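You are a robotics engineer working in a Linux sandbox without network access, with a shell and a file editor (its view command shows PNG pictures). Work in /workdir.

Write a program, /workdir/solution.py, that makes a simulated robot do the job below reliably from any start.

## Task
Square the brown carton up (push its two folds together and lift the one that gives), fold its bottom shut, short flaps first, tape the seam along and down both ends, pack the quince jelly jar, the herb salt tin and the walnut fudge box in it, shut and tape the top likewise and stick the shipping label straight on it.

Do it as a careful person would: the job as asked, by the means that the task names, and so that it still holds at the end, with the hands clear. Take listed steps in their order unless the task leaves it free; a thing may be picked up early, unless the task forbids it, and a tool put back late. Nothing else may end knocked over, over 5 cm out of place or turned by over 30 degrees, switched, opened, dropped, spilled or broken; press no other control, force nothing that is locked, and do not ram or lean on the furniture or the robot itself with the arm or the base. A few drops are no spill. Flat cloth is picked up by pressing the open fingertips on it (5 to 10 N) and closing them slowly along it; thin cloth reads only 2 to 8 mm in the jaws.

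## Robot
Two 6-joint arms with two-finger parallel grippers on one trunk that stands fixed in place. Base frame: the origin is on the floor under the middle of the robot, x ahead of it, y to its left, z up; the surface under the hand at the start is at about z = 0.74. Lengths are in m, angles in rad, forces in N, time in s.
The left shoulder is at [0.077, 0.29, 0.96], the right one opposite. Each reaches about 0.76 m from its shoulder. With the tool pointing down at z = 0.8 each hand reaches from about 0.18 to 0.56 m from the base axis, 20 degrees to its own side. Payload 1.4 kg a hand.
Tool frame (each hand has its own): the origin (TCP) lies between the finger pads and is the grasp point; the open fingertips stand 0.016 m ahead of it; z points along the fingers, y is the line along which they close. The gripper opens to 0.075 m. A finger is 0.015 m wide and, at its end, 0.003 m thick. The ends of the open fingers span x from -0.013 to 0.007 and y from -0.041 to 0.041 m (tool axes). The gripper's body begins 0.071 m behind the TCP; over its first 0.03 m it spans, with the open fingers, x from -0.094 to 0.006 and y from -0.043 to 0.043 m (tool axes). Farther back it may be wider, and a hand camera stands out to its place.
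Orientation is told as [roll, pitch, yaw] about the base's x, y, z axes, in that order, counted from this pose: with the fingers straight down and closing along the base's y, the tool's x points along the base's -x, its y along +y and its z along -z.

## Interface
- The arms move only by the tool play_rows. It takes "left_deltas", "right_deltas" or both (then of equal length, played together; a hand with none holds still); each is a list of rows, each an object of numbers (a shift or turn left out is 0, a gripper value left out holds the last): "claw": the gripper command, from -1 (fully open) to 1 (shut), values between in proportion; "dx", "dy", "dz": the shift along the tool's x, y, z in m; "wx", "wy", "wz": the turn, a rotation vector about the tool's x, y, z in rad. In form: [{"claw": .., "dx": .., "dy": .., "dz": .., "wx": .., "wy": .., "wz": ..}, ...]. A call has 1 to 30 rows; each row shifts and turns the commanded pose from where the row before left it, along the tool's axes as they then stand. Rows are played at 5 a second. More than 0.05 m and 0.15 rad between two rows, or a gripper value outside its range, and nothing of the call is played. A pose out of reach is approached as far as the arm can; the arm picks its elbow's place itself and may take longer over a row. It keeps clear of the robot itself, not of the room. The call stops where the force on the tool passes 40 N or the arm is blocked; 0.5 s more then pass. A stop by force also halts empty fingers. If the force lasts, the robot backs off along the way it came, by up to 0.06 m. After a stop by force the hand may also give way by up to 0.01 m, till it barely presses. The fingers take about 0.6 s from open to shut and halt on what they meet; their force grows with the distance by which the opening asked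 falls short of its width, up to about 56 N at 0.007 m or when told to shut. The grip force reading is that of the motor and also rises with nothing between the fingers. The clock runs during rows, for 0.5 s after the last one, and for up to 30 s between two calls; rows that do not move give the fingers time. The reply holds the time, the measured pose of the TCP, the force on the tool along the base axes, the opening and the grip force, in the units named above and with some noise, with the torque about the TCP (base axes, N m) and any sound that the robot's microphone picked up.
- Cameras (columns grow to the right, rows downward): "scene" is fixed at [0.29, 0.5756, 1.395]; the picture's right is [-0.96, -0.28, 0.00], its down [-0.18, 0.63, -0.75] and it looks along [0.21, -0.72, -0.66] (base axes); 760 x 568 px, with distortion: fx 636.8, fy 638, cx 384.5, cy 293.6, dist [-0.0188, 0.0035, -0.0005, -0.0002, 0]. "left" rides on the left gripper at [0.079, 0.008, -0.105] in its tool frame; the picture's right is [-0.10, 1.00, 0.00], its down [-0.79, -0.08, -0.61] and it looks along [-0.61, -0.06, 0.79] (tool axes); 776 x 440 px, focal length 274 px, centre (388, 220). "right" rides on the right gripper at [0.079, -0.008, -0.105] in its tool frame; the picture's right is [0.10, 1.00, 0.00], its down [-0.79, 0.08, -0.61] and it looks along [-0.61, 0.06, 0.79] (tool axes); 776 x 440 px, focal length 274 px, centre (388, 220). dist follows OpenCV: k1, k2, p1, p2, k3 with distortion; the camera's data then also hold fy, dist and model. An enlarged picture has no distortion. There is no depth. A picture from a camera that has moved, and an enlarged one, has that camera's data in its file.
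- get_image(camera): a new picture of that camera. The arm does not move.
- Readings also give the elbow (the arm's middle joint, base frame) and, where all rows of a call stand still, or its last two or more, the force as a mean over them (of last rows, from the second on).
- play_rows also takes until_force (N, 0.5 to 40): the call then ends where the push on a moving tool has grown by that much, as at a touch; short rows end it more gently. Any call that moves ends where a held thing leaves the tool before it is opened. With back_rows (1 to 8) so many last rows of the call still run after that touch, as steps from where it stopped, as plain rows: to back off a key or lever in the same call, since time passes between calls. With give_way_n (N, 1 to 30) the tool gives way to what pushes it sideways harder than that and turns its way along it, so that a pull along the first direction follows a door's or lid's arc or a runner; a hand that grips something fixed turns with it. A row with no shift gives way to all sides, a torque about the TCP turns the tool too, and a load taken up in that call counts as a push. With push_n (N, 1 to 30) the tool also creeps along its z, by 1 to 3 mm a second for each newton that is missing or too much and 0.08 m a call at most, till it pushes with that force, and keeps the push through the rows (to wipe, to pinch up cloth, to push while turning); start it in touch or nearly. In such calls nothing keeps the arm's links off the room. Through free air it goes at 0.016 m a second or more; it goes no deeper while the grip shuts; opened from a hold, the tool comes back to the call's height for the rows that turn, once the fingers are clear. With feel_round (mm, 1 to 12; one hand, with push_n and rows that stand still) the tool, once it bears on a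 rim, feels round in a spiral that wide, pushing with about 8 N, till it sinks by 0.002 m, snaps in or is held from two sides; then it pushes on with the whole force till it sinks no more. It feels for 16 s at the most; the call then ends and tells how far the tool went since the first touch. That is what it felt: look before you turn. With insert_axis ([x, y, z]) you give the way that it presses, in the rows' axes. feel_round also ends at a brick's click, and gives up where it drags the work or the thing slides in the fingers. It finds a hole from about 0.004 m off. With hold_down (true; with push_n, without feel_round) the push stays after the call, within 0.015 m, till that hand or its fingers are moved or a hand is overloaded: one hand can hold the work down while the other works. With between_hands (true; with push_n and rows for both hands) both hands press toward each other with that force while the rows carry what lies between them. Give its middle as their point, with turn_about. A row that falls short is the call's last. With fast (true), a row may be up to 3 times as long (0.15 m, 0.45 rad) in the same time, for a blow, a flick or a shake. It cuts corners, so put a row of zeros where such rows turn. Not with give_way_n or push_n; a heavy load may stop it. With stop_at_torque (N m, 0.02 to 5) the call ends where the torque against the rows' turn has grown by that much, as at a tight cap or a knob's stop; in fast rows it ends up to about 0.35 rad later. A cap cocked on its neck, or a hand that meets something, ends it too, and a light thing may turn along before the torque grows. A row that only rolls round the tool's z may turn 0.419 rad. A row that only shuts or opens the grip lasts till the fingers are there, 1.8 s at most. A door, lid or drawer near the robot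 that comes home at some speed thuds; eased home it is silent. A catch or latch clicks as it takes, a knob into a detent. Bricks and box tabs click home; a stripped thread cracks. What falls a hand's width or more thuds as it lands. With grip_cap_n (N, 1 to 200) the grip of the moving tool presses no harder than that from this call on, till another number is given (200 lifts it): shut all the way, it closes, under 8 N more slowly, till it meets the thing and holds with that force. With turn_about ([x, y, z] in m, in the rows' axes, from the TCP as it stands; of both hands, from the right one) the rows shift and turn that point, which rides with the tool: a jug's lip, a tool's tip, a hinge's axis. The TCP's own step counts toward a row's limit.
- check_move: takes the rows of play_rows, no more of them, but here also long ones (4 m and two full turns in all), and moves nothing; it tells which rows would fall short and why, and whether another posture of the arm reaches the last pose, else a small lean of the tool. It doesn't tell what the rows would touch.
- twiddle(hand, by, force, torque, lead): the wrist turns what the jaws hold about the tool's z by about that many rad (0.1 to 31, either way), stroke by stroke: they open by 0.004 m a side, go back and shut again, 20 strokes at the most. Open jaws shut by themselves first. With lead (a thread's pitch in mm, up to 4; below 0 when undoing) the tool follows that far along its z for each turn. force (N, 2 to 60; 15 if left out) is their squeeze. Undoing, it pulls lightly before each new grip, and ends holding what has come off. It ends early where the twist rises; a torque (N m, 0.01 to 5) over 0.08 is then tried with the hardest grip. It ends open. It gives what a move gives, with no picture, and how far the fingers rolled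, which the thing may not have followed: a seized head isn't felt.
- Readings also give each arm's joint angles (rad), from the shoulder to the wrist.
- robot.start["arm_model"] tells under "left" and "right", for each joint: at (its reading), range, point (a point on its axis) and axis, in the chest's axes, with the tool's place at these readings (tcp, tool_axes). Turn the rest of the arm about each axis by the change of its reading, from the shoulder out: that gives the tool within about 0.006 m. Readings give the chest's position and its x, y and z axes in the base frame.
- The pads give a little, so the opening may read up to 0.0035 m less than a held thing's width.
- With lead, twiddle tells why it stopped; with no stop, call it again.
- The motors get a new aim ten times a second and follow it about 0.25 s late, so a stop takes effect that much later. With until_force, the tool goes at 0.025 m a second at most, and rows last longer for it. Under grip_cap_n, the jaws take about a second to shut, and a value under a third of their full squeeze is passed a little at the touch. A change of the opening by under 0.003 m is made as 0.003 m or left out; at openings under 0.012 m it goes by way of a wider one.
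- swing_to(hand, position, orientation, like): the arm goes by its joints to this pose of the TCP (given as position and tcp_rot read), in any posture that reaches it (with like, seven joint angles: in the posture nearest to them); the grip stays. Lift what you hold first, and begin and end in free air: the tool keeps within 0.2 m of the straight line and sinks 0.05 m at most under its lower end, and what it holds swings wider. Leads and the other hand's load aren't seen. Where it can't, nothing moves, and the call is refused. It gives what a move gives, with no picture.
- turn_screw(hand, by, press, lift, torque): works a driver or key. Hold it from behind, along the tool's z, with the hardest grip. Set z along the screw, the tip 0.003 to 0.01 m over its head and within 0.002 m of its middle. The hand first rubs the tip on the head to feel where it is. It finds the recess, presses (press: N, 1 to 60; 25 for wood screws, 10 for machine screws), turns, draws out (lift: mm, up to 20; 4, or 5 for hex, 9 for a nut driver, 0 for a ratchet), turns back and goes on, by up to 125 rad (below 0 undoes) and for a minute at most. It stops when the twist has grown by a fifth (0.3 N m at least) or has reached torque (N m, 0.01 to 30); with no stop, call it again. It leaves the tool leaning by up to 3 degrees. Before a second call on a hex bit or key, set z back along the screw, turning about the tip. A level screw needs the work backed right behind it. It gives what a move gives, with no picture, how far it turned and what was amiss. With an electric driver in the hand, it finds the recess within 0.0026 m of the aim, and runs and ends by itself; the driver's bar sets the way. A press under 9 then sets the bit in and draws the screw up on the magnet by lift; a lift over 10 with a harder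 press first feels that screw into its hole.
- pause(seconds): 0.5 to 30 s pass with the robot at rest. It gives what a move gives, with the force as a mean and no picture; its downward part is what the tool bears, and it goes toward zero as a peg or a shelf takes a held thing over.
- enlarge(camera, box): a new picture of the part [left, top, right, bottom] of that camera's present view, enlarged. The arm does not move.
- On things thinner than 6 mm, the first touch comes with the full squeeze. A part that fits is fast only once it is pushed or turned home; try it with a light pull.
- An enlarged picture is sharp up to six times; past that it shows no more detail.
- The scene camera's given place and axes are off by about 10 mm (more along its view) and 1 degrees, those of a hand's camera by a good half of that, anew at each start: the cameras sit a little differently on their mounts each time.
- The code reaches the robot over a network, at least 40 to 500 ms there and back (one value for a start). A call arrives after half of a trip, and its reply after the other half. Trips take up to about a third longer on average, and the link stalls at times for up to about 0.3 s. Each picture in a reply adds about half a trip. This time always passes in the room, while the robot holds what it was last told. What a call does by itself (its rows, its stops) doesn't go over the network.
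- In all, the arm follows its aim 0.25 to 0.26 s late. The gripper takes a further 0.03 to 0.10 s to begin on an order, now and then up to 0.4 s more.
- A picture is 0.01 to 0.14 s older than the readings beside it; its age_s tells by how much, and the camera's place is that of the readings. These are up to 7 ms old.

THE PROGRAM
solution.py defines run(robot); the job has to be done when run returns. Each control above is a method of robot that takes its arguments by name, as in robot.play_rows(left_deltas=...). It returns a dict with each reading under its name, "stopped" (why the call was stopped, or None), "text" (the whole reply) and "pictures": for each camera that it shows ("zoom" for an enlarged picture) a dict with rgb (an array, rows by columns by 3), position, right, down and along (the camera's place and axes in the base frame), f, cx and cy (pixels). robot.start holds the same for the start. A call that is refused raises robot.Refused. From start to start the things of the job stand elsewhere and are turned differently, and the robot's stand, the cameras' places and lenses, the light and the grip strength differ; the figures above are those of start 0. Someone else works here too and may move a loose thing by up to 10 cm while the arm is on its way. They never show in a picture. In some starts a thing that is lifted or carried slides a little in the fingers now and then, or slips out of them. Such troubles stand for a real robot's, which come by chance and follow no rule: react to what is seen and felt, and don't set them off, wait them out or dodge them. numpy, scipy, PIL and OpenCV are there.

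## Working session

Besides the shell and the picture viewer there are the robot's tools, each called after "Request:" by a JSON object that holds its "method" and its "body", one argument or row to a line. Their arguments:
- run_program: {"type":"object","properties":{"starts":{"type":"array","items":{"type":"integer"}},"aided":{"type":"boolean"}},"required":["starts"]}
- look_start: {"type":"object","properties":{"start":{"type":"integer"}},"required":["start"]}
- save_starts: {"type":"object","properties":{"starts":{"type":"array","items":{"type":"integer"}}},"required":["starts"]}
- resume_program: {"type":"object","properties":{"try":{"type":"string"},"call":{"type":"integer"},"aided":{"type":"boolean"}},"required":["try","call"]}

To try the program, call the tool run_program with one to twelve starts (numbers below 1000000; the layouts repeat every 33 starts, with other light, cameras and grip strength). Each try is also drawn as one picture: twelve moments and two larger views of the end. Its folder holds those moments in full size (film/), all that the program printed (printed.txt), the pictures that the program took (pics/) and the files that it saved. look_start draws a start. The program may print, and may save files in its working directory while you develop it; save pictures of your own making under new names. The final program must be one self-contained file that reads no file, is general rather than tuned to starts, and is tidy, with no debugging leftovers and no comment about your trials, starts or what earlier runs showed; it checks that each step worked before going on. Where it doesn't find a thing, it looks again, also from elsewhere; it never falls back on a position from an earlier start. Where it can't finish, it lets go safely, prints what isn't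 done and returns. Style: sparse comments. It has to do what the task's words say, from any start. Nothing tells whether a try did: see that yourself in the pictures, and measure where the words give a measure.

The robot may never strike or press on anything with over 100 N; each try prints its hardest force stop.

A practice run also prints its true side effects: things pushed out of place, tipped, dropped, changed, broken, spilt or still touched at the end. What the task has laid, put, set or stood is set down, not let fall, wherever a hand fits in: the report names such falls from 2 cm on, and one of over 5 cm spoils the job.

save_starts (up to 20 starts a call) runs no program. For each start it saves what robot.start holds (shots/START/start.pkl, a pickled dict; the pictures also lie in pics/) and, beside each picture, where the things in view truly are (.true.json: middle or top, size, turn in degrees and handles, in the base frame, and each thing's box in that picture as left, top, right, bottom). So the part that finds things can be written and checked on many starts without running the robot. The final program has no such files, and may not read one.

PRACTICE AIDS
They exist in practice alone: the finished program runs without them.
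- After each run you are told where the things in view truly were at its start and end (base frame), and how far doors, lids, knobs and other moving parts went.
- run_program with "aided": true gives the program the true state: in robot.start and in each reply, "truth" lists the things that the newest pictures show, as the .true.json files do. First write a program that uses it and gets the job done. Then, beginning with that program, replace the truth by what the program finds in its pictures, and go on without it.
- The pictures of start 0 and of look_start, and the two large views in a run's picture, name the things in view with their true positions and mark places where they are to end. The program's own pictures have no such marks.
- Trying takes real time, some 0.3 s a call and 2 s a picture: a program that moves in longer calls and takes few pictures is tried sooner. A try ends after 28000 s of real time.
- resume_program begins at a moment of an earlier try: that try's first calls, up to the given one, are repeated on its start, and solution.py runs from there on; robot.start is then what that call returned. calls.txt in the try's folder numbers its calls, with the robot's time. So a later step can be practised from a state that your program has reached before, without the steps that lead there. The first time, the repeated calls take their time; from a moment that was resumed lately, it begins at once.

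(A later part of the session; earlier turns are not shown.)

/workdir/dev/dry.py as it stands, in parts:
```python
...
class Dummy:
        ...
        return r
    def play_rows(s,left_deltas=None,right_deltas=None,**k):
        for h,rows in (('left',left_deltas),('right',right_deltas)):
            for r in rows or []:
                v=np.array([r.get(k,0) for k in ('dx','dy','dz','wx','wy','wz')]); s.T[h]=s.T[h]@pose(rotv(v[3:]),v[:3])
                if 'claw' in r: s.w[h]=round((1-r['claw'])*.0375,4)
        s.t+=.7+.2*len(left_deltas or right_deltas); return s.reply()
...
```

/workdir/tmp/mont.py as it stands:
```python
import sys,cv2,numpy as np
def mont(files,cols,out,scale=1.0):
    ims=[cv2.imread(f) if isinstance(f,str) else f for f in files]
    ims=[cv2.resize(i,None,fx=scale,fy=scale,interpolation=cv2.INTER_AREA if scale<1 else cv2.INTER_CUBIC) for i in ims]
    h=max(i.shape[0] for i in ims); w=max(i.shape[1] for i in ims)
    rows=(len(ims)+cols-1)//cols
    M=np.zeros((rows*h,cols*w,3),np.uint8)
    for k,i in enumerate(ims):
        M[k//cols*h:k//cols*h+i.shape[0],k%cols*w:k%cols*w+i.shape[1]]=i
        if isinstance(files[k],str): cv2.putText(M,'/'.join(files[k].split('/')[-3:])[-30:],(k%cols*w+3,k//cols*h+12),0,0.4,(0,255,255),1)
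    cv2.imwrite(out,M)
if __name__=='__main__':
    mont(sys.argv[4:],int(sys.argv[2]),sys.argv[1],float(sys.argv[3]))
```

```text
truly, at the start (base frame, m): brown carton middle [0.441, -0.183, 0.742], turned -95.0 degrees; quince jelly jar middle [0.452, 0.032, 0.777], turned -88.0 degrees; brown carton inside top [0.394, -0.178, 0.816], turned -95.0 degrees; herb salt tin middle [0.469, 0.134, 0.77], turned -97.0 degrees; walnut fudge box middle [0.365, 0.072, 0.758], turned -101.0 degrees; shipping label middle [0.55, 0.042, 0.815], turned -82.0 degrees; brown carton front bottom flap middle [0.351, -0.174, 0.742], turned to 0.0 degrees (shut 90.0, open 0.0); brown carton left bottom flap middle [0.358, -0.142, 0.748], turned to 0.0 degrees (shut 90.0, open 0.0); brown carton back bottom flap middle [0.337, -0.319, 0.751], turned to 0.0 degrees (shut 90.0, open 0.0); brown carton left wall middle [0.444, -0.15, 0.748], turned to 2.0 degrees (shut 90.0, open 0.0); brown carton back wall middle [0.427, -0.327, 0.751], turned to 178.0 degrees (shut 90.0, open 0.0); brown carton left top flap middle [0.529, -0.158, 0.748], turned to 0.0 degrees (shut 90.0, open 0.0); brown carton front top flap middle [0.53, -0.191, 0.742], turned to 0.0 degrees (shut 90.0, open 0.0); brown carton back top flap middle [0.517, -0.335, 0.751], turned to 0.0 degrees (shut 90.0, open 0.0); red tape gun middle [0.524, -0.533, 0.769], turned 16.0 degrees; label stand middle [0.579, 0.047, 0.777], turned -82.0 degrees
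truly, at the end (base frame, m): brown carton middle [0.431, -0.252, 0.795], turned 132.0 degrees; shipping label middle [0.511, -0.181, 0.85], turned -141.0 degrees; brown carton front top flap middle [0.458, -0.227, 0.848], turned to 90.2 degrees (shut 90.0, open 0.0); brown carton right top flap middle [0.438, -0.147, 0.844], turned to 89.9 degrees (shut 90.0, open 0.0); brown carton right wall middle [0.412, -0.121, 0.795], turned to 88.0 degrees (shut 90.0, open 0.0); brown carton back top flap middle [0.51, -0.173, 0.848], turned to 90.1 degrees (shut 90.0, open 0.0); brown carton left top flap middle [0.531, -0.252, 0.843], turned to 91.1 degrees (shut 90.0, open 0.0); brown carton left wall middle [0.556, -0.279, 0.795], turned to 88.0 degrees (shut 90.0, open 0.0); brown carton back wall middle [0.538, -0.148, 0.795], turned to 92.0 degrees (shut 90.0, open 0.0); brown carton back bottom flap middle [0.51, -0.173, 0.742], turned to 90.0 degrees (shut 90.0, open 0.0)
truly, parts that move: brown carton front bottom flap turns from 90 (shut) to 0 (open) degrees: 0 at the start, -17.4 to 90.3 on the way, 90 at the end; brown carton left bottom flap turns from 90 (shut) to 0 (open) degrees: 0 at the start, 0 to 144.1 on the way, 89.7 at the end; brown carton back bottom flap turns from 90 (shut) to 0 (open) degrees: 0 at the start, -16.9 to 90.4 on the way, 90 at the end; brown carton left wall turns from 90 (shut) to 0 (open) degrees: 2 at the start, 2 to 135 on the way, 88 at the end; brown carton back wall turns from 90 (shut) to 0 (open) degrees: 178 at the start, 45 to 178 on the way, 92 at the end; brown carton left top flap turns from 90 (shut) to 0 (open) degrees: 0 at the start, -1.4 to 154.8 on the way, 91.1 at the end; brown carton front top flap turns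 from 90 (shut) to 0 (open) degrees: 0 at the start, -0.6 to 90.4 on the way, 90.2 at the end; brown carton back top flap turns from 90 (shut) to 0 (open) degrees: 0 at the start, 0 to 90.1 on the way, 90.1 at the end
The carton is packed, taped and labelled.

start 267: the program ran to its end; ended at 1171 s after 606 calls; force stops 0; side effects: none; picture: runs/113_start267/film.png
truly, at the start (base frame, m): brown carton middle [0.445, -0.167, 0.742], turned -90.0 degrees; quince jelly jar middle [0.446, 0.01, 0.777], turned -90.0 degrees; brown carton inside top [0.398, -0.167, 0.816], turned -90.0 degrees; herb salt tin middle [0.446, 0.11, 0.77], turned -90.0 degrees; walnut fudge box middle [0.317, 0.093, 0.758], turned 64.0 degrees; shipping label middle [0.559, 0.05, 0.815], turned -90.0 degrees; brown carton front bottom flap middle [0.355, -0.167, 0.742], turned to 0.0 degrees (shut 90.0, open 0.0); brown carton left bottom flap middle [0.359, -0.135, 0.748], turned to 0.0 degrees (shut 90.0, open 0.0); brown carton back bottom flap middle [0.355, -0.312, 0.751], turned to 0.0 degrees (shut 90.0, open 0.0); brown carton left wall middle [0.445, -0.135, 0.748], turned to 2.0 degrees (shut 90.0, open 0.0); brown carton back wall middle [0.445, -0.312, 0.751], turned to 178.0 degrees (shut 90.0, open 0.0); brown carton left top flap middle [0.532, -0.135, 0.748], turned to 0.0 degrees (shut 90.0, open 0.0); brown carton front top flap middle [0.536, -0.167, 0.742], turned to 0.0 degrees (shut 90.0, open 0.0); brown carton back top flap middle [0.535, -0.312, 0.751], turned to 0.0 degrees (shut 90.0, open 0.0); red tape gun middle [0.464, -0.54, 0.769], turned 0.0 degrees; label stand middle [0.589, 0.05, 0.777], turned -90.0 degrees
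truly, at the end (base frame, m): brown carton middle [0.438, -0.257, 0.795], turned 132.0 degrees; walnut fudge box middle [0.514, -0.178, 0.765], turned -47.0 degrees; shipping label middle [0.524, -0.186, 0.85], turned -139.0 degrees; brown carton front top flap middle [0.466, -0.233, 0.848], turned to 90.2 degrees (shut 90.0, open 0.0); brown carton right top flap middle [0.447, -0.154, 0.844], turned to 90.0 degrees (shut 90.0, open 0.0); brown carton right wall middle [0.422, -0.127, 0.795], turned to 88.9 degrees (shut 90.0, open 0.0); brown carton back top flap middle [0.52, -0.181, 0.848], turned to 90.3 degrees (shut 90.0, open 0.0); brown carton left top flap middle [0.539, -0.259, 0.844], turned to 90.0 degrees (shut 90.0, open 0.0); brown carton right bottom flap middle [0.447, -0.154, 0.745], turned to 89.7 degrees (shut 90.0, open 0.0); brown carton back wall middle [0.547, -0.156, 0.795], turned to 91.1 degrees (shut 90.0, open 0.0); brown carton left wall middle [0.564, -0.286, 0.795], turned to 88.9 degrees (shut 90.0, open 0.0)
truly, parts that move: brown carton front bottom flap turns from 90 (shut) to 0 (open) degrees: 0 at the start, -17 to 90.3 on the way, 90 at the end; brown carton left bottom flap turns from 90 (shut) to 0 (open) degrees: 0 at the start, -0.1 to 144.1 on the way, 89.7 at the end; brown carton back bottom flap turns from 90 (shut) to 0 (open) degrees: 0 at the start, -17 to 90.3 on the way, 90 at the end; brown carton left wall turns from 90 (shut) to 0 (open) degrees: 2 at the start, 2 to 135 on the way, 88.9 at the end; brown carton back wall turns from 90 (shut) to 0 (open) degrees: 178 at the start, 45 to 178 on the way, 91.1 at the end; brown carton left top flap turns from 90 (shut) to 0 (open) degrees: 0 at the start, -1.4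 to 134.5 on the way, 90 at the end; brown carton front top flap turns from 90 (shut) to 0 (open) degrees: 0 at the start, -2.5 to 90.3 on the way, 90.2 at the end; brown carton back top flap turns from 90 (shut) to 0 (open) degrees: 0 at the start, -0.2 to 90.3 on the way, 90.3 at the end
The carton is packed, taped and labelled.

start 268: the program ran to its end; ended at 1069 s after 643 calls; force stops 0; side effects: none; picture: runs/113_start268/film.png
truly, at the start (base frame, m): brown carton middle [0.491, -0.227, 0.742], turned -78.0 degrees; quince jelly jar middle [0.43, -0.026, 0.777], turned -83.0 degrees; brown carton inside top [0.445, -0.237, 0.816], turned -78.0 degrees; herb salt tin middle [0.452, 0.089, 0.77], turned -75.0 degrees; walnut fudge box middle [0.325, -0.05, 0.758], turned 148.0 degrees; shipping label middle [0.554, -0.035, 0.815], turned -88.0 degrees; brown carton left bottom flap middle [0.4, -0.213, 0.748], turned to 0.0 degrees (shut 90.0, open 0.0); brown carton front bottom flap middle [0.403, -0.246, 0.742], turned to 0.0 degrees (shut 90.0, open 0.0); brown carton left wall middle [0.484, -0.195, 0.748], turned to 2.0 degrees (shut 90.0, open 0.0); brown carton back bottom flap middle [0.433, -0.387, 0.751], turned to 0.0 degrees (shut 90.0, open 0.0); brown carton right bottom flap middle [0.444, -0.418, 0.744], turned to -0.0 degrees (shut 90.0, open 0.0); brown carton back wall middle [0.521, -0.369, 0.751], turned to 178.0 degrees (shut 90.0, open 0.0); brown carton left top flap middle [0.569, -0.177, 0.748], turned to 0.0 degrees (shut 90.0, open 0.0); brown carton front top flap middle [0.579, -0.208, 0.742], turned to 0.0 degrees (shut 90.0, open 0.0); brown carton right wall middle [0.528, -0.401, 0.744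], turned to 2.0 degrees (shut 90.0, open 0.0); brown carton back top flap middle [0.609, -0.35, 0.751], turned to 0.0 degrees (shut 90.0, open 0.0)
truly, at the end (base frame, m): brown carton middle [0.429, -0.252, 0.795], turned 132.0 degrees; shipping label middle [0.515, -0.184, 0.85], turned -137.0 degrees; brown carton front top flap middle [0.456, -0.227, 0.848], turned to 90.2 degrees (shut 90.0, open 0.0); brown carton right top flap middle [0.437, -0.148, 0.844], turned to 90.0 degrees (shut 90.0, open 0.0); brown carton right wall middle [0.411, -0.122, 0.795], turned to 88.4 degrees (shut 90.0, open 0.0); brown carton back top flap middle [0.509, -0.174, 0.848], turned to 90.3 degrees (shut 90.0, open 0.0); brown carton left top flap middle [0.529, -0.253, 0.844], turned to 90.0 degrees (shut 90.0, open 0.0); brown carton left wall middle [0.555, -0.28, 0.795], turned to 88.4 degrees (shut 90.0, open 0.0); brown carton back wall middle [0.537, -0.15, 0.795], turned to 91.6 degrees (shut 90.0, open 0.0)
truly, parts that move: brown carton left bottom flap turns from 90 (shut) to 0 (open) degrees: 0 at the start, 0 to 143.6 on the way, 89.7 at the end; brown carton front bottom flap turns from 90 (shut) to 0 (open) degrees: 0 at the start, -18.5 to 90.3 on the way, 90 at the end; brown carton left wall turns from 90 (shut) to 0 (open) degrees: 2 at the start, 2 to 135 on the way, 88.4 at the end; brown carton back bottom flap turns from 90 (shut) to 0 (open) degrees: 0 at the start, -16.1 to 90.3 on the way, 90 at the end; brown carton right bottom flap turns from 90 (shut) to 0 (open) degrees: -0 at the start, -0 to 147.2 on the way, 89.7 at the end; brown carton back wall turns from 90 (shut) to 0 (open) degrees: 178 at the start, 45 to 178 on the way, 91.6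 at the end; brown carton left top flap turns from 90 (shut) to 0 (open) degrees: 0 at the start, -1.1 to 144.6 on the way, 90 at the end; brown carton front top flap turns from 90 (shut) to 0 (open) degrees: 0 at the start, -2.6 to 90.3 on the way, 90.2 at the end
The carton is packed, taped and labelled.
```

```bash
cd /workdir
sed -n '/^def stow/,$p' src/j_pack.py; ls runs/113_start262 runs/113_start262/pics | head -20; ls runs/113_start262/pics | wc -l; grep -n "left the tool\|get_image\|enlarge" runs/113_start262/calls.txt | sed -n 1,3p | cut -c1-200
```

```text
def stow(rig, name):
    """The right hand sets a good down in the carton, leaning so that the hand stays clear of the walls."""
    (x, y), lean, pitch, along = STOWAGE[name]
    holds = holds_on(name, [pitch], along)[0]

    def in_reach(G):
        return rig['right'].best_of(holds, over(rig, name, G), hand_points(OPEN))[1] > 0.6

    if (np.abs(apply(inv(rig.carton.lid()), rig.places[name][:3, 3])[:2]) < [LONG / 2, SHORT / 2]).all():
        print(f'The {name} has slipped into the carton and is left as it lies.')
        del rig.places[name], rig.things[name]
        return
    if lies(rig.places[name]) or not in_reach(rig.places[name]):
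        unblock(rig, name)
        spots = np.c_[tuple(grid(np.arange(.29, .48, .02), np.arange(-.06, .11, .02)))]
        move_good(rig, name, spots, np.linalg.norm(spots - [.32, -.02], axis=1), in_reach)
    rig.travel(left=REST['left'])
    pick_up(rig, 'right', name, holds)
    lid = rig.see_carton(rig.carton).lid()
    floor = planar(*lid[:2, 3], heading(lid[:3, 0]), TABLE + FLOOR)
    edge = -np.sign(y) * GOODS[name][1] / 2 * EY

    def inside(up, part):
        T = floor @ shift(np.array([x, y * part, up]) + edge) @ pose(rx(rad(lean) * part)) @ shift(-edge)
        return rig['right'].within_reach(T @ holds[0])

    way = [inside(*point) for point in ((.198, 0), (.15, 0), (.1, .3), (.06, .75), (.015, 1))]
    rig.travel(right=way[0])
    rig.move(right=way[1:], step=0.025)
    rig.settle('right')
    rig.move(right=inside(-0.002, 1), step=0.008)
    rig.debug('stowed')
    let_go(rig, 'right', GOODS[name][1] + 0.01)
    del rig.places[name]
    rig.move(right=[inside(0, 1) @ shift(-EZ * 0.03), *way[2:0:-1], inside(0.18, 0)], step=0.025)
    rig.travel(right=REST['right'])
runs/113_start262:
calls.txt
film
film.png
pics
printed.txt
solution.py

runs/113_start262/pics:
000_left.json
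000_left.png
000_right.json
000_right.png
000_scene.json
000_scene.png
001_zoom.json
001_zoom.png
005_left.json
005_left.png
007_left.json
354
1:1 0.1 s enlarge
4:4 6.6 s get_image
6:6 10.9 s get_image
```

View /workdir/runs/113_start262/film.png

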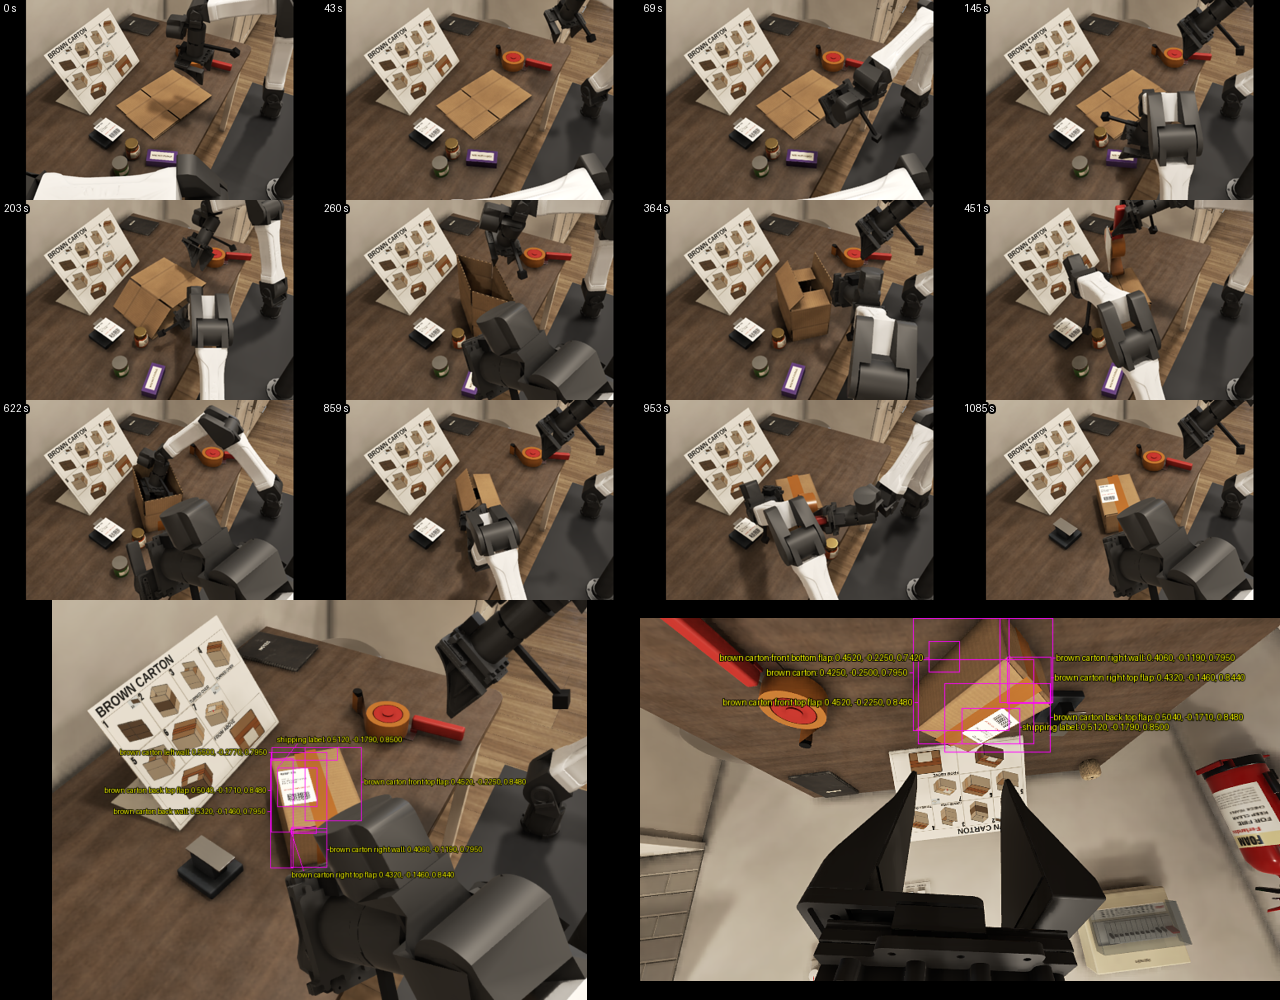

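View /workdir/runs/113_start259/film.png

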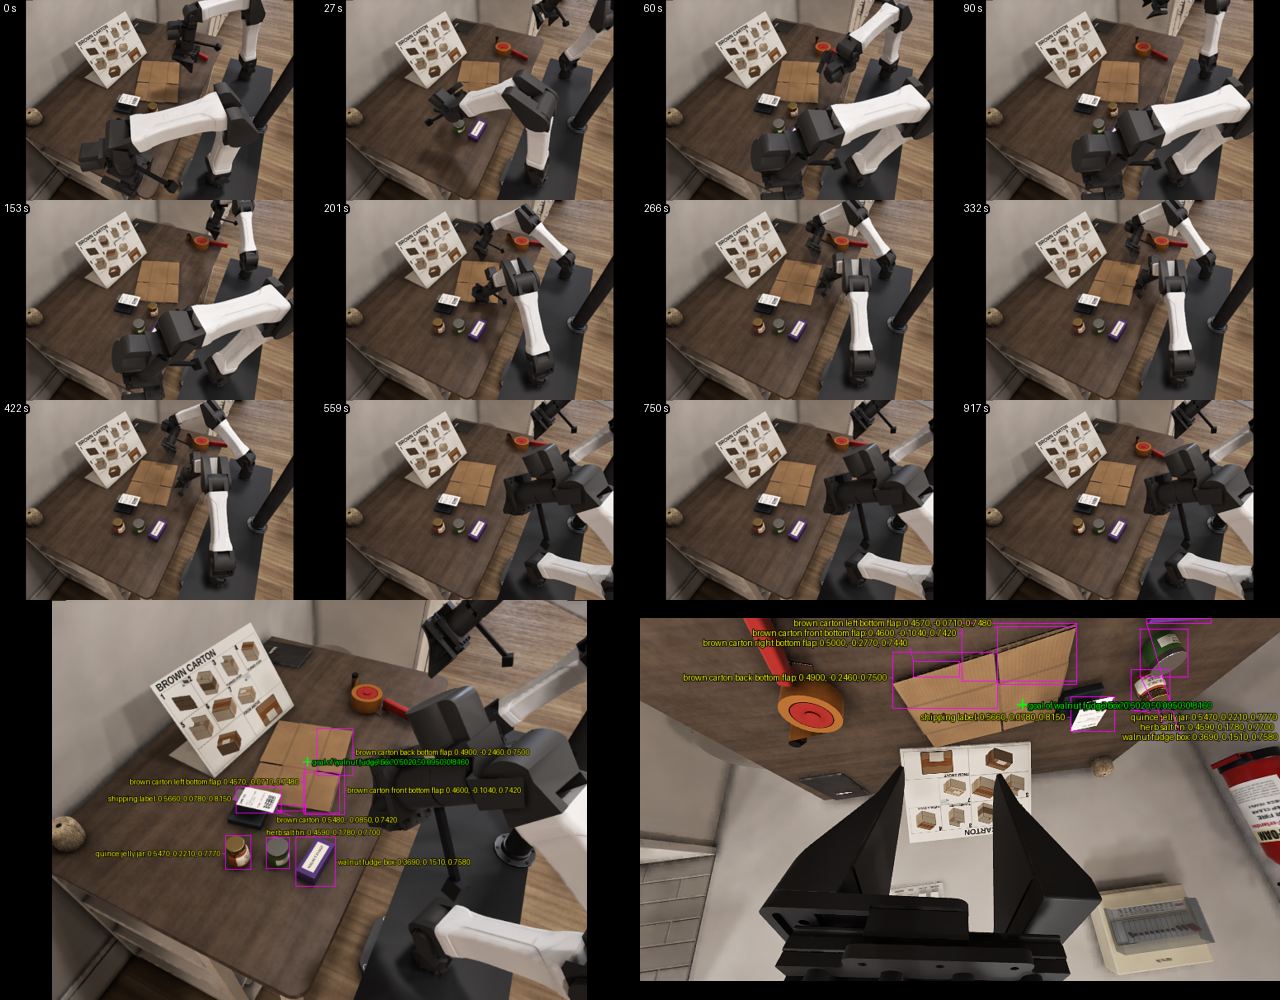

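```bash
cd /workdir && cat tmp/pics.py; awk '$2>620 && $2<720' runs/113_start262/calls.txt | cut -c1-110 | tr '\n' ';' | sed 's/play_rows/p/g; s/ s / /g' | cut -c1-1800; echo; awk '$2>180 && $2<520' runs/113_start259/calls.txt | cut -c1-110 | tr '\n' ';' | sed 's/play_rows/p/g; s/ s / /g; s/get_image/G/g; s/enlarge/E/g' | cut -c1-3000
```

```text
import sys,glob,os
L=[l.split() for l in open(f'/workdir/runs/{sys.argv[1]}/calls.txt') if l[0].isdigit()]
P=sorted(glob.glob(f'/workdir/runs/{sys.argv[1]}/pics/*.png')); C=[l for l in L if l[3] in('enlarge','get_image')]
print(' '.join(f"{c[0]}@{float(c[1]):.0f}:{os.path.basename(p)[:-4]}" for c,p in zip(C,P[-len(C):]) if int(sys.argv[2])<int(c[0])<int(sys.argv[3])))
347 621.6 p;348 623.1 p;349 625.7 p;350 628.4 p;351 629.3 p;352 632.6 p;353 632.8 get_image;354 633.1 enlarge;355 634.8 p;356 635.0 get_image;357 637.0 p;358 639.1 p;359 640.6 p;360 642.6 p;361 644.2 p;362 645.7 p;363 648.6 p;364 650.3 p;365 650.4 get_image;366 653.9 p;367 657.0 p;368 657.1 get_image;369 659.2 p;370 660.2 p;371 661.3 p;372 662.4 p;373 664.2 p;374 665.7 p;375 665.8 enlarge;376 666.2 get_image;377 667.5 p;378 671.5 p;379 673.0 p;380 674.4 p;381 676.3 p;382 677.8 p;383 679.2 p;384 680.7 p;385 683.2 p;386 686.2 p;387 686.4 get_image;388 689.4 p;389 689.6 enlarge;390 692.7 p;391 692.9 get_image;392 695.8 p;393 699.6 p;394 699.7 get_image;395 702.5 p;396 711.8 p;397 712.0 get_image;398 718.4 p;

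66 180.7 p;67 182.6 p;68 184.6 p;69 185.0 G;70 189.7 p;71 190.1 E;72 190.8 G;73 191.6 G;74 193.4 p;75 194.8 p;76 196.9 p;77 198.9 p;78 200.6 p;79 203.2 p;80 204.9 p;81 206.7 p;82 207.2 E;83 208.0 G;84 208.8 G;85 213.9 p;86 214.3 E;87 215.1 G;88 215.8 G;89 218.1 p;90 220.4 p;91 222.2 p;92 222.7 G;93 224.7 p;94 227.1 p;95 228.9 p;96 229.4 G;97 231.4 p;98 233.3 p;99 235.1 p;100 237.0 p;101 239.6 p;102 242.0 p;103 243.7 p;104 245.5 p;105 252.1 p;106 252.6 E;107 253.3 G;108 254.1 G;109 262.4 p;110 262.8 E;111 263.5 G;112 264.3 G;113 266.5 p;114 268.8 p;115 270.6 p;116 271.1 G;117 273.1 p;118 275.5 p;119 277.2 p;120 277.7 G;121 279.7 p;122 281.7 p;123 283.1 p;124 284.4 p;125 286.2 p;126 288.3 p;127 290.8 p;128 293.1 p;129 295.0 p;130 296.8 p;131 303.4 p;132 303.8 E;133 304.6 G;134 305.4 G;135 314.1 p;136 314.6 E;137 315.4 G;138 316.1 G;139 318.4 p;140 320.8 p;141 322.6 p;142 323.1 G;143 325.1 p;144 327.5 p;145 329.3 p;146 329.7 G;147 331.7 p;148 333.7 p;149 335.0 p;150 336.8 p;151 338.8 p;152 341.3 p;153 343.7 p;154 345.5 p;155 347.2 p;156 353.8 p;157 354.2 E;158 355.2 G;159 355.9 G;160 364.5 p;161 364.9 E;162 365.7 G;163 366.4 G;164 368.7 p;165 371.0 p;166 372.8 p;167 373.3 G;168 375.3 p;169 377.7 p;170 379.4 p;171 379.9 G;172 381.9 p;173 383.9 p;174 385.7 p;175 387.7 p;176 390.3 p;177 392.7 p;178 394.4 p;179 396.2 p;180 402.9 p;181 403.3 E;182 404.0 G;183 404.8 G;184 422.3 p;185 422.8 E;186 423.5 G;187 424.3 G;188 426.6 p;189 429.0 p;190 430.7 p;191 431.2 G;192 433.2 p;193 435.6 p;194 437.3 p;195 437.7 G;196 439.9 p;197 442.2 p;198 444.0 p;199 444.4 G;200 446.4 p;201 448.4 p;202 450.1 p;203 452.1 p;204 454.7 p;205 457.1 p;206 458.9 p;207 460.6 p;208 467.3 p;209 467.8 E;210 468.5 G;211 469.3 G;212 485.4 p;213 487.1 p;214 489.3 p;215 491.1 p;216 492.8 p;217 494.6 p;218 496.7 p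;219 500.1 p;220 500.5 E;221 501.3 G;222 502.1 G;223 517.8 p;224 519.6 p;
```

```bash
cd /workdir && python tmp/pics.py 113_start262 350 400; python tmp/pics.py 113_start259 84 200; cd runs/113_start262/pics; python ../../../tmp/mont.py /workdir/tmp/m.png 2 0.9 $(python ../../../tmp/pics.py 113_start262 350 380 | tr ' ' '\n' | sed 's/.*://; s/$/.png/' | tail -6)
```

```text
353@633:395_left 354@633:396_zoom 356@635:398_left 365@650:407_left 368@657:411_right 375@666:418_zoom 376@666:419_left 387@686:430_right 389@690:432_zoom 391@693:435_right 394@700:438_right 397@712:441_right 399@722:443_zoom
86@214:108_zoom 87@215:109_left 88@216:110_right 92@223:114_left 96@229:119_left 106@253:130_zoom 107@253:132_left 108@254:133_right 110@263:135_zoom 111@264:136_left 112@264:137_right 116@271:142_left 120@278:146_left 132@304:160_zoom 133@305:161_left 134@305:162_right 136@315:165_zoom 137@315:166_left 138@316:167_right 142@323:171_left 146@330:175_left 157@354:188_zoom 158@355:189_left 159@356:190_right 161@365:192_zoom 162@366:193_left 163@366:194_right 167@373:199_left 171@380:203_left 181@403:214_zoom 182@404:215_left 183@405:216_right 185@423:219_zoom 186@424:220_left 187@424:221_right 191@431:225_left 195@438:229_left 199@444:233_left
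```

View /workdir/tmp/m.png

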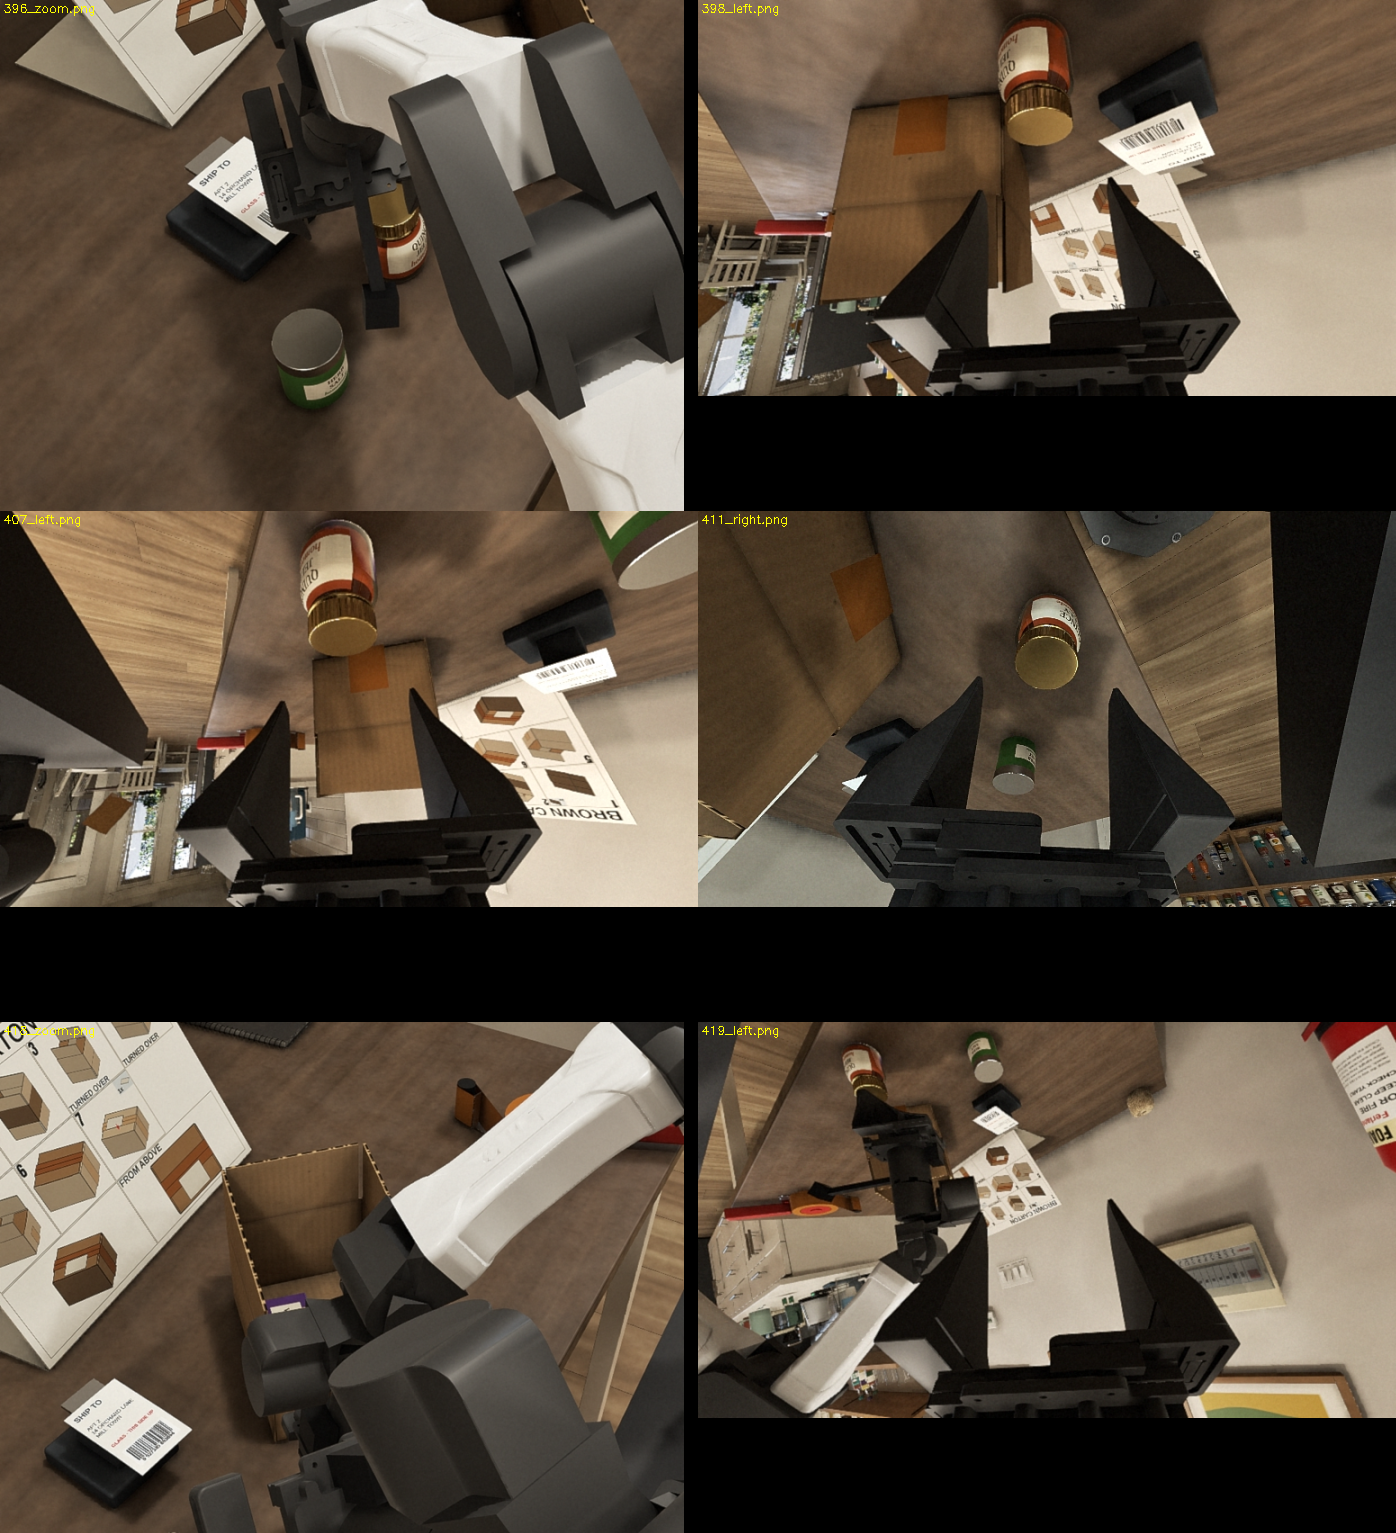

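```bash
cd /workdir/runs/113_start262/pics; python ../../../tmp/pics.py 113_start262 380 420; python ../../../tmp/mont.py /workdir/tmp/m.png 2 0.8 430_right.png 432_zoom.png 435_right.png 438_right.png 441_right.png 443_zoom.png
```

```text
387@686:430_right 389@690:432_zoom 391@693:435_right 394@700:438_right 397@712:441_right 399@722:443_zoom 400@723:444_left 401@723:445_right 404@728:448_left 413@744:458_left 416@751:461_right
```

View /workdir/tmp/m.png

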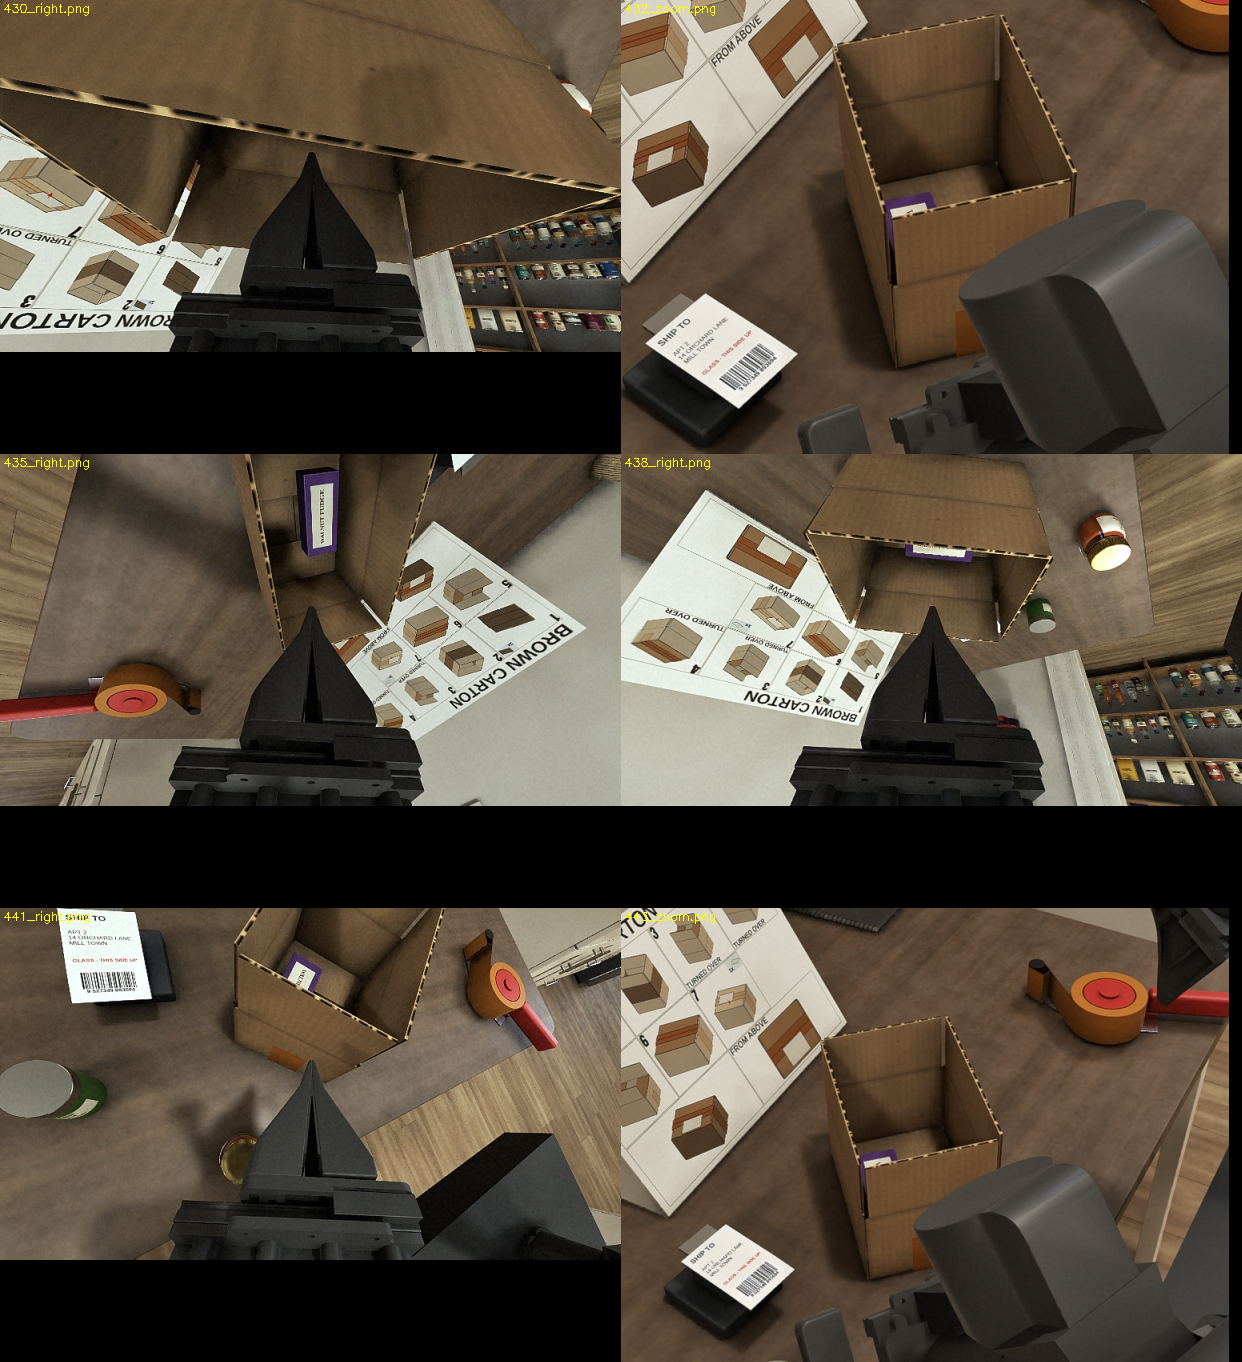

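```bash
cd /workdir && grep -l "slipped into the carton" runs/*/log.txt runs/*/printed.txt; echo ---; grep -l "slipped out of the fingers" runs/*/log.txt runs/*/printed.txt | tr '\n' ' '; echo ---; grep -h -B0 "let_be \(box\|jar\|tin\|gun\)" runs/09*/log.txt runs/1*/log.txt | cut -c1-110 | awk '{$1="";$2="";print}' | sort | head -70
```

```text
runs/113_start262/printed.txt
---
runs/089_start112/log.txt runs/097_start179/log.txt runs/113_start262/printed.txt ---
 
 
 
 
 
 
 
 
 
 
 
 
 
 
 
 
 
 
 
 
  let_be box at [303 -17] moved [1 2] err [-0.3 -0.1] -0.3 tilt 0 1
  let_be box at [346 178] moved [ 6 -3] err [ 3.8 -3.5] -0.0 tilt 0 1
  let_be box at [385 10] moved [-31 -16] err [ 1.6 -1.2] -0.3 tilt 0 2
  let_be box at [426 29] moved [-28 -7] err [ 0.7 -2.2] 0.5 tilt 0 2
  let_be gun at [ 278 -580] moved [ -7 -13] err [-2.4 -0.9] 0.7 tilt 0 1
  let_be gun at [ 285 -568] moved [-5 -7] err [-3.8 -0.8] 1.5 tilt 0 1
  let_be gun at [ 297 -650] moved [-7 -6] err [ 2.9 -3.4] 1.6 tilt 0 1
  let_be gun at [ 299 -674] moved [-23 -17] err [ 4.8 -2. ] 4.1 tilt 0 2
  let_be gun at [ 300 -491] moved [ 2 -119] err [16.4 71.5] -153.5 tilt 0 2
  let_be gun at [ 342 -411] moved [ 4 -21] err [ 4.6 16.9] -28.2 tilt 0 1
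  let_be gun at [ 359 -668] moved [-6 -8] err [ 6.2 -2.7] 2.0 tilt 0 1
  let_be gun at [ 413 -694] moved [16 10] err [ 4.7 -4.6] 0.2 tilt 0 1
  let_be gun at [ 444 -647] moved [-38 -69] err [1.4 0.1] 0.4 tilt 0 2
  let_be gun at [ 783 -462] moved [ 189 -174] err [ 3.1 -3.5] 1.0 tilt 0 4
  let_be jar at [309 -16] moved [-7 2] err [ 0.3 -1.9] -0.0 tilt 0 1
  let_be jar at [378 -1] moved [62 26] err [-0.6 -1.4] -0.0 tilt 0 2
  let_be jar at [473 135] moved [-2 -4] err [ 0.3 -0.6] 0.0 tilt 0 1
  let_be jar at [550 150] moved [30 68] err [-0.2 0.3] 0.0 tilt 0 2
  let_be tin at [358 -13] moved [-10 -11] err [-29.2 -5. ] 0.0 tilt 90 3
  let_be tin at [384 -3] moved [ 8 24] err [-0.4 -2. ] -0.0 tilt 0 2
  let_be tin at [420 154] moved [-14 -1] err [ 4.8 -0.7] 0.0 tilt 0 1
```

```bash
cd /workdir/runs/113_start259/pics; python ../../../tmp/mont.py /workdir/tmp/m.png 2 0.8 108_zoom.png 119_left.png 130_zoom.png 146_left.png 175_left.png 214_zoom.png
```

```text
(no output)
```

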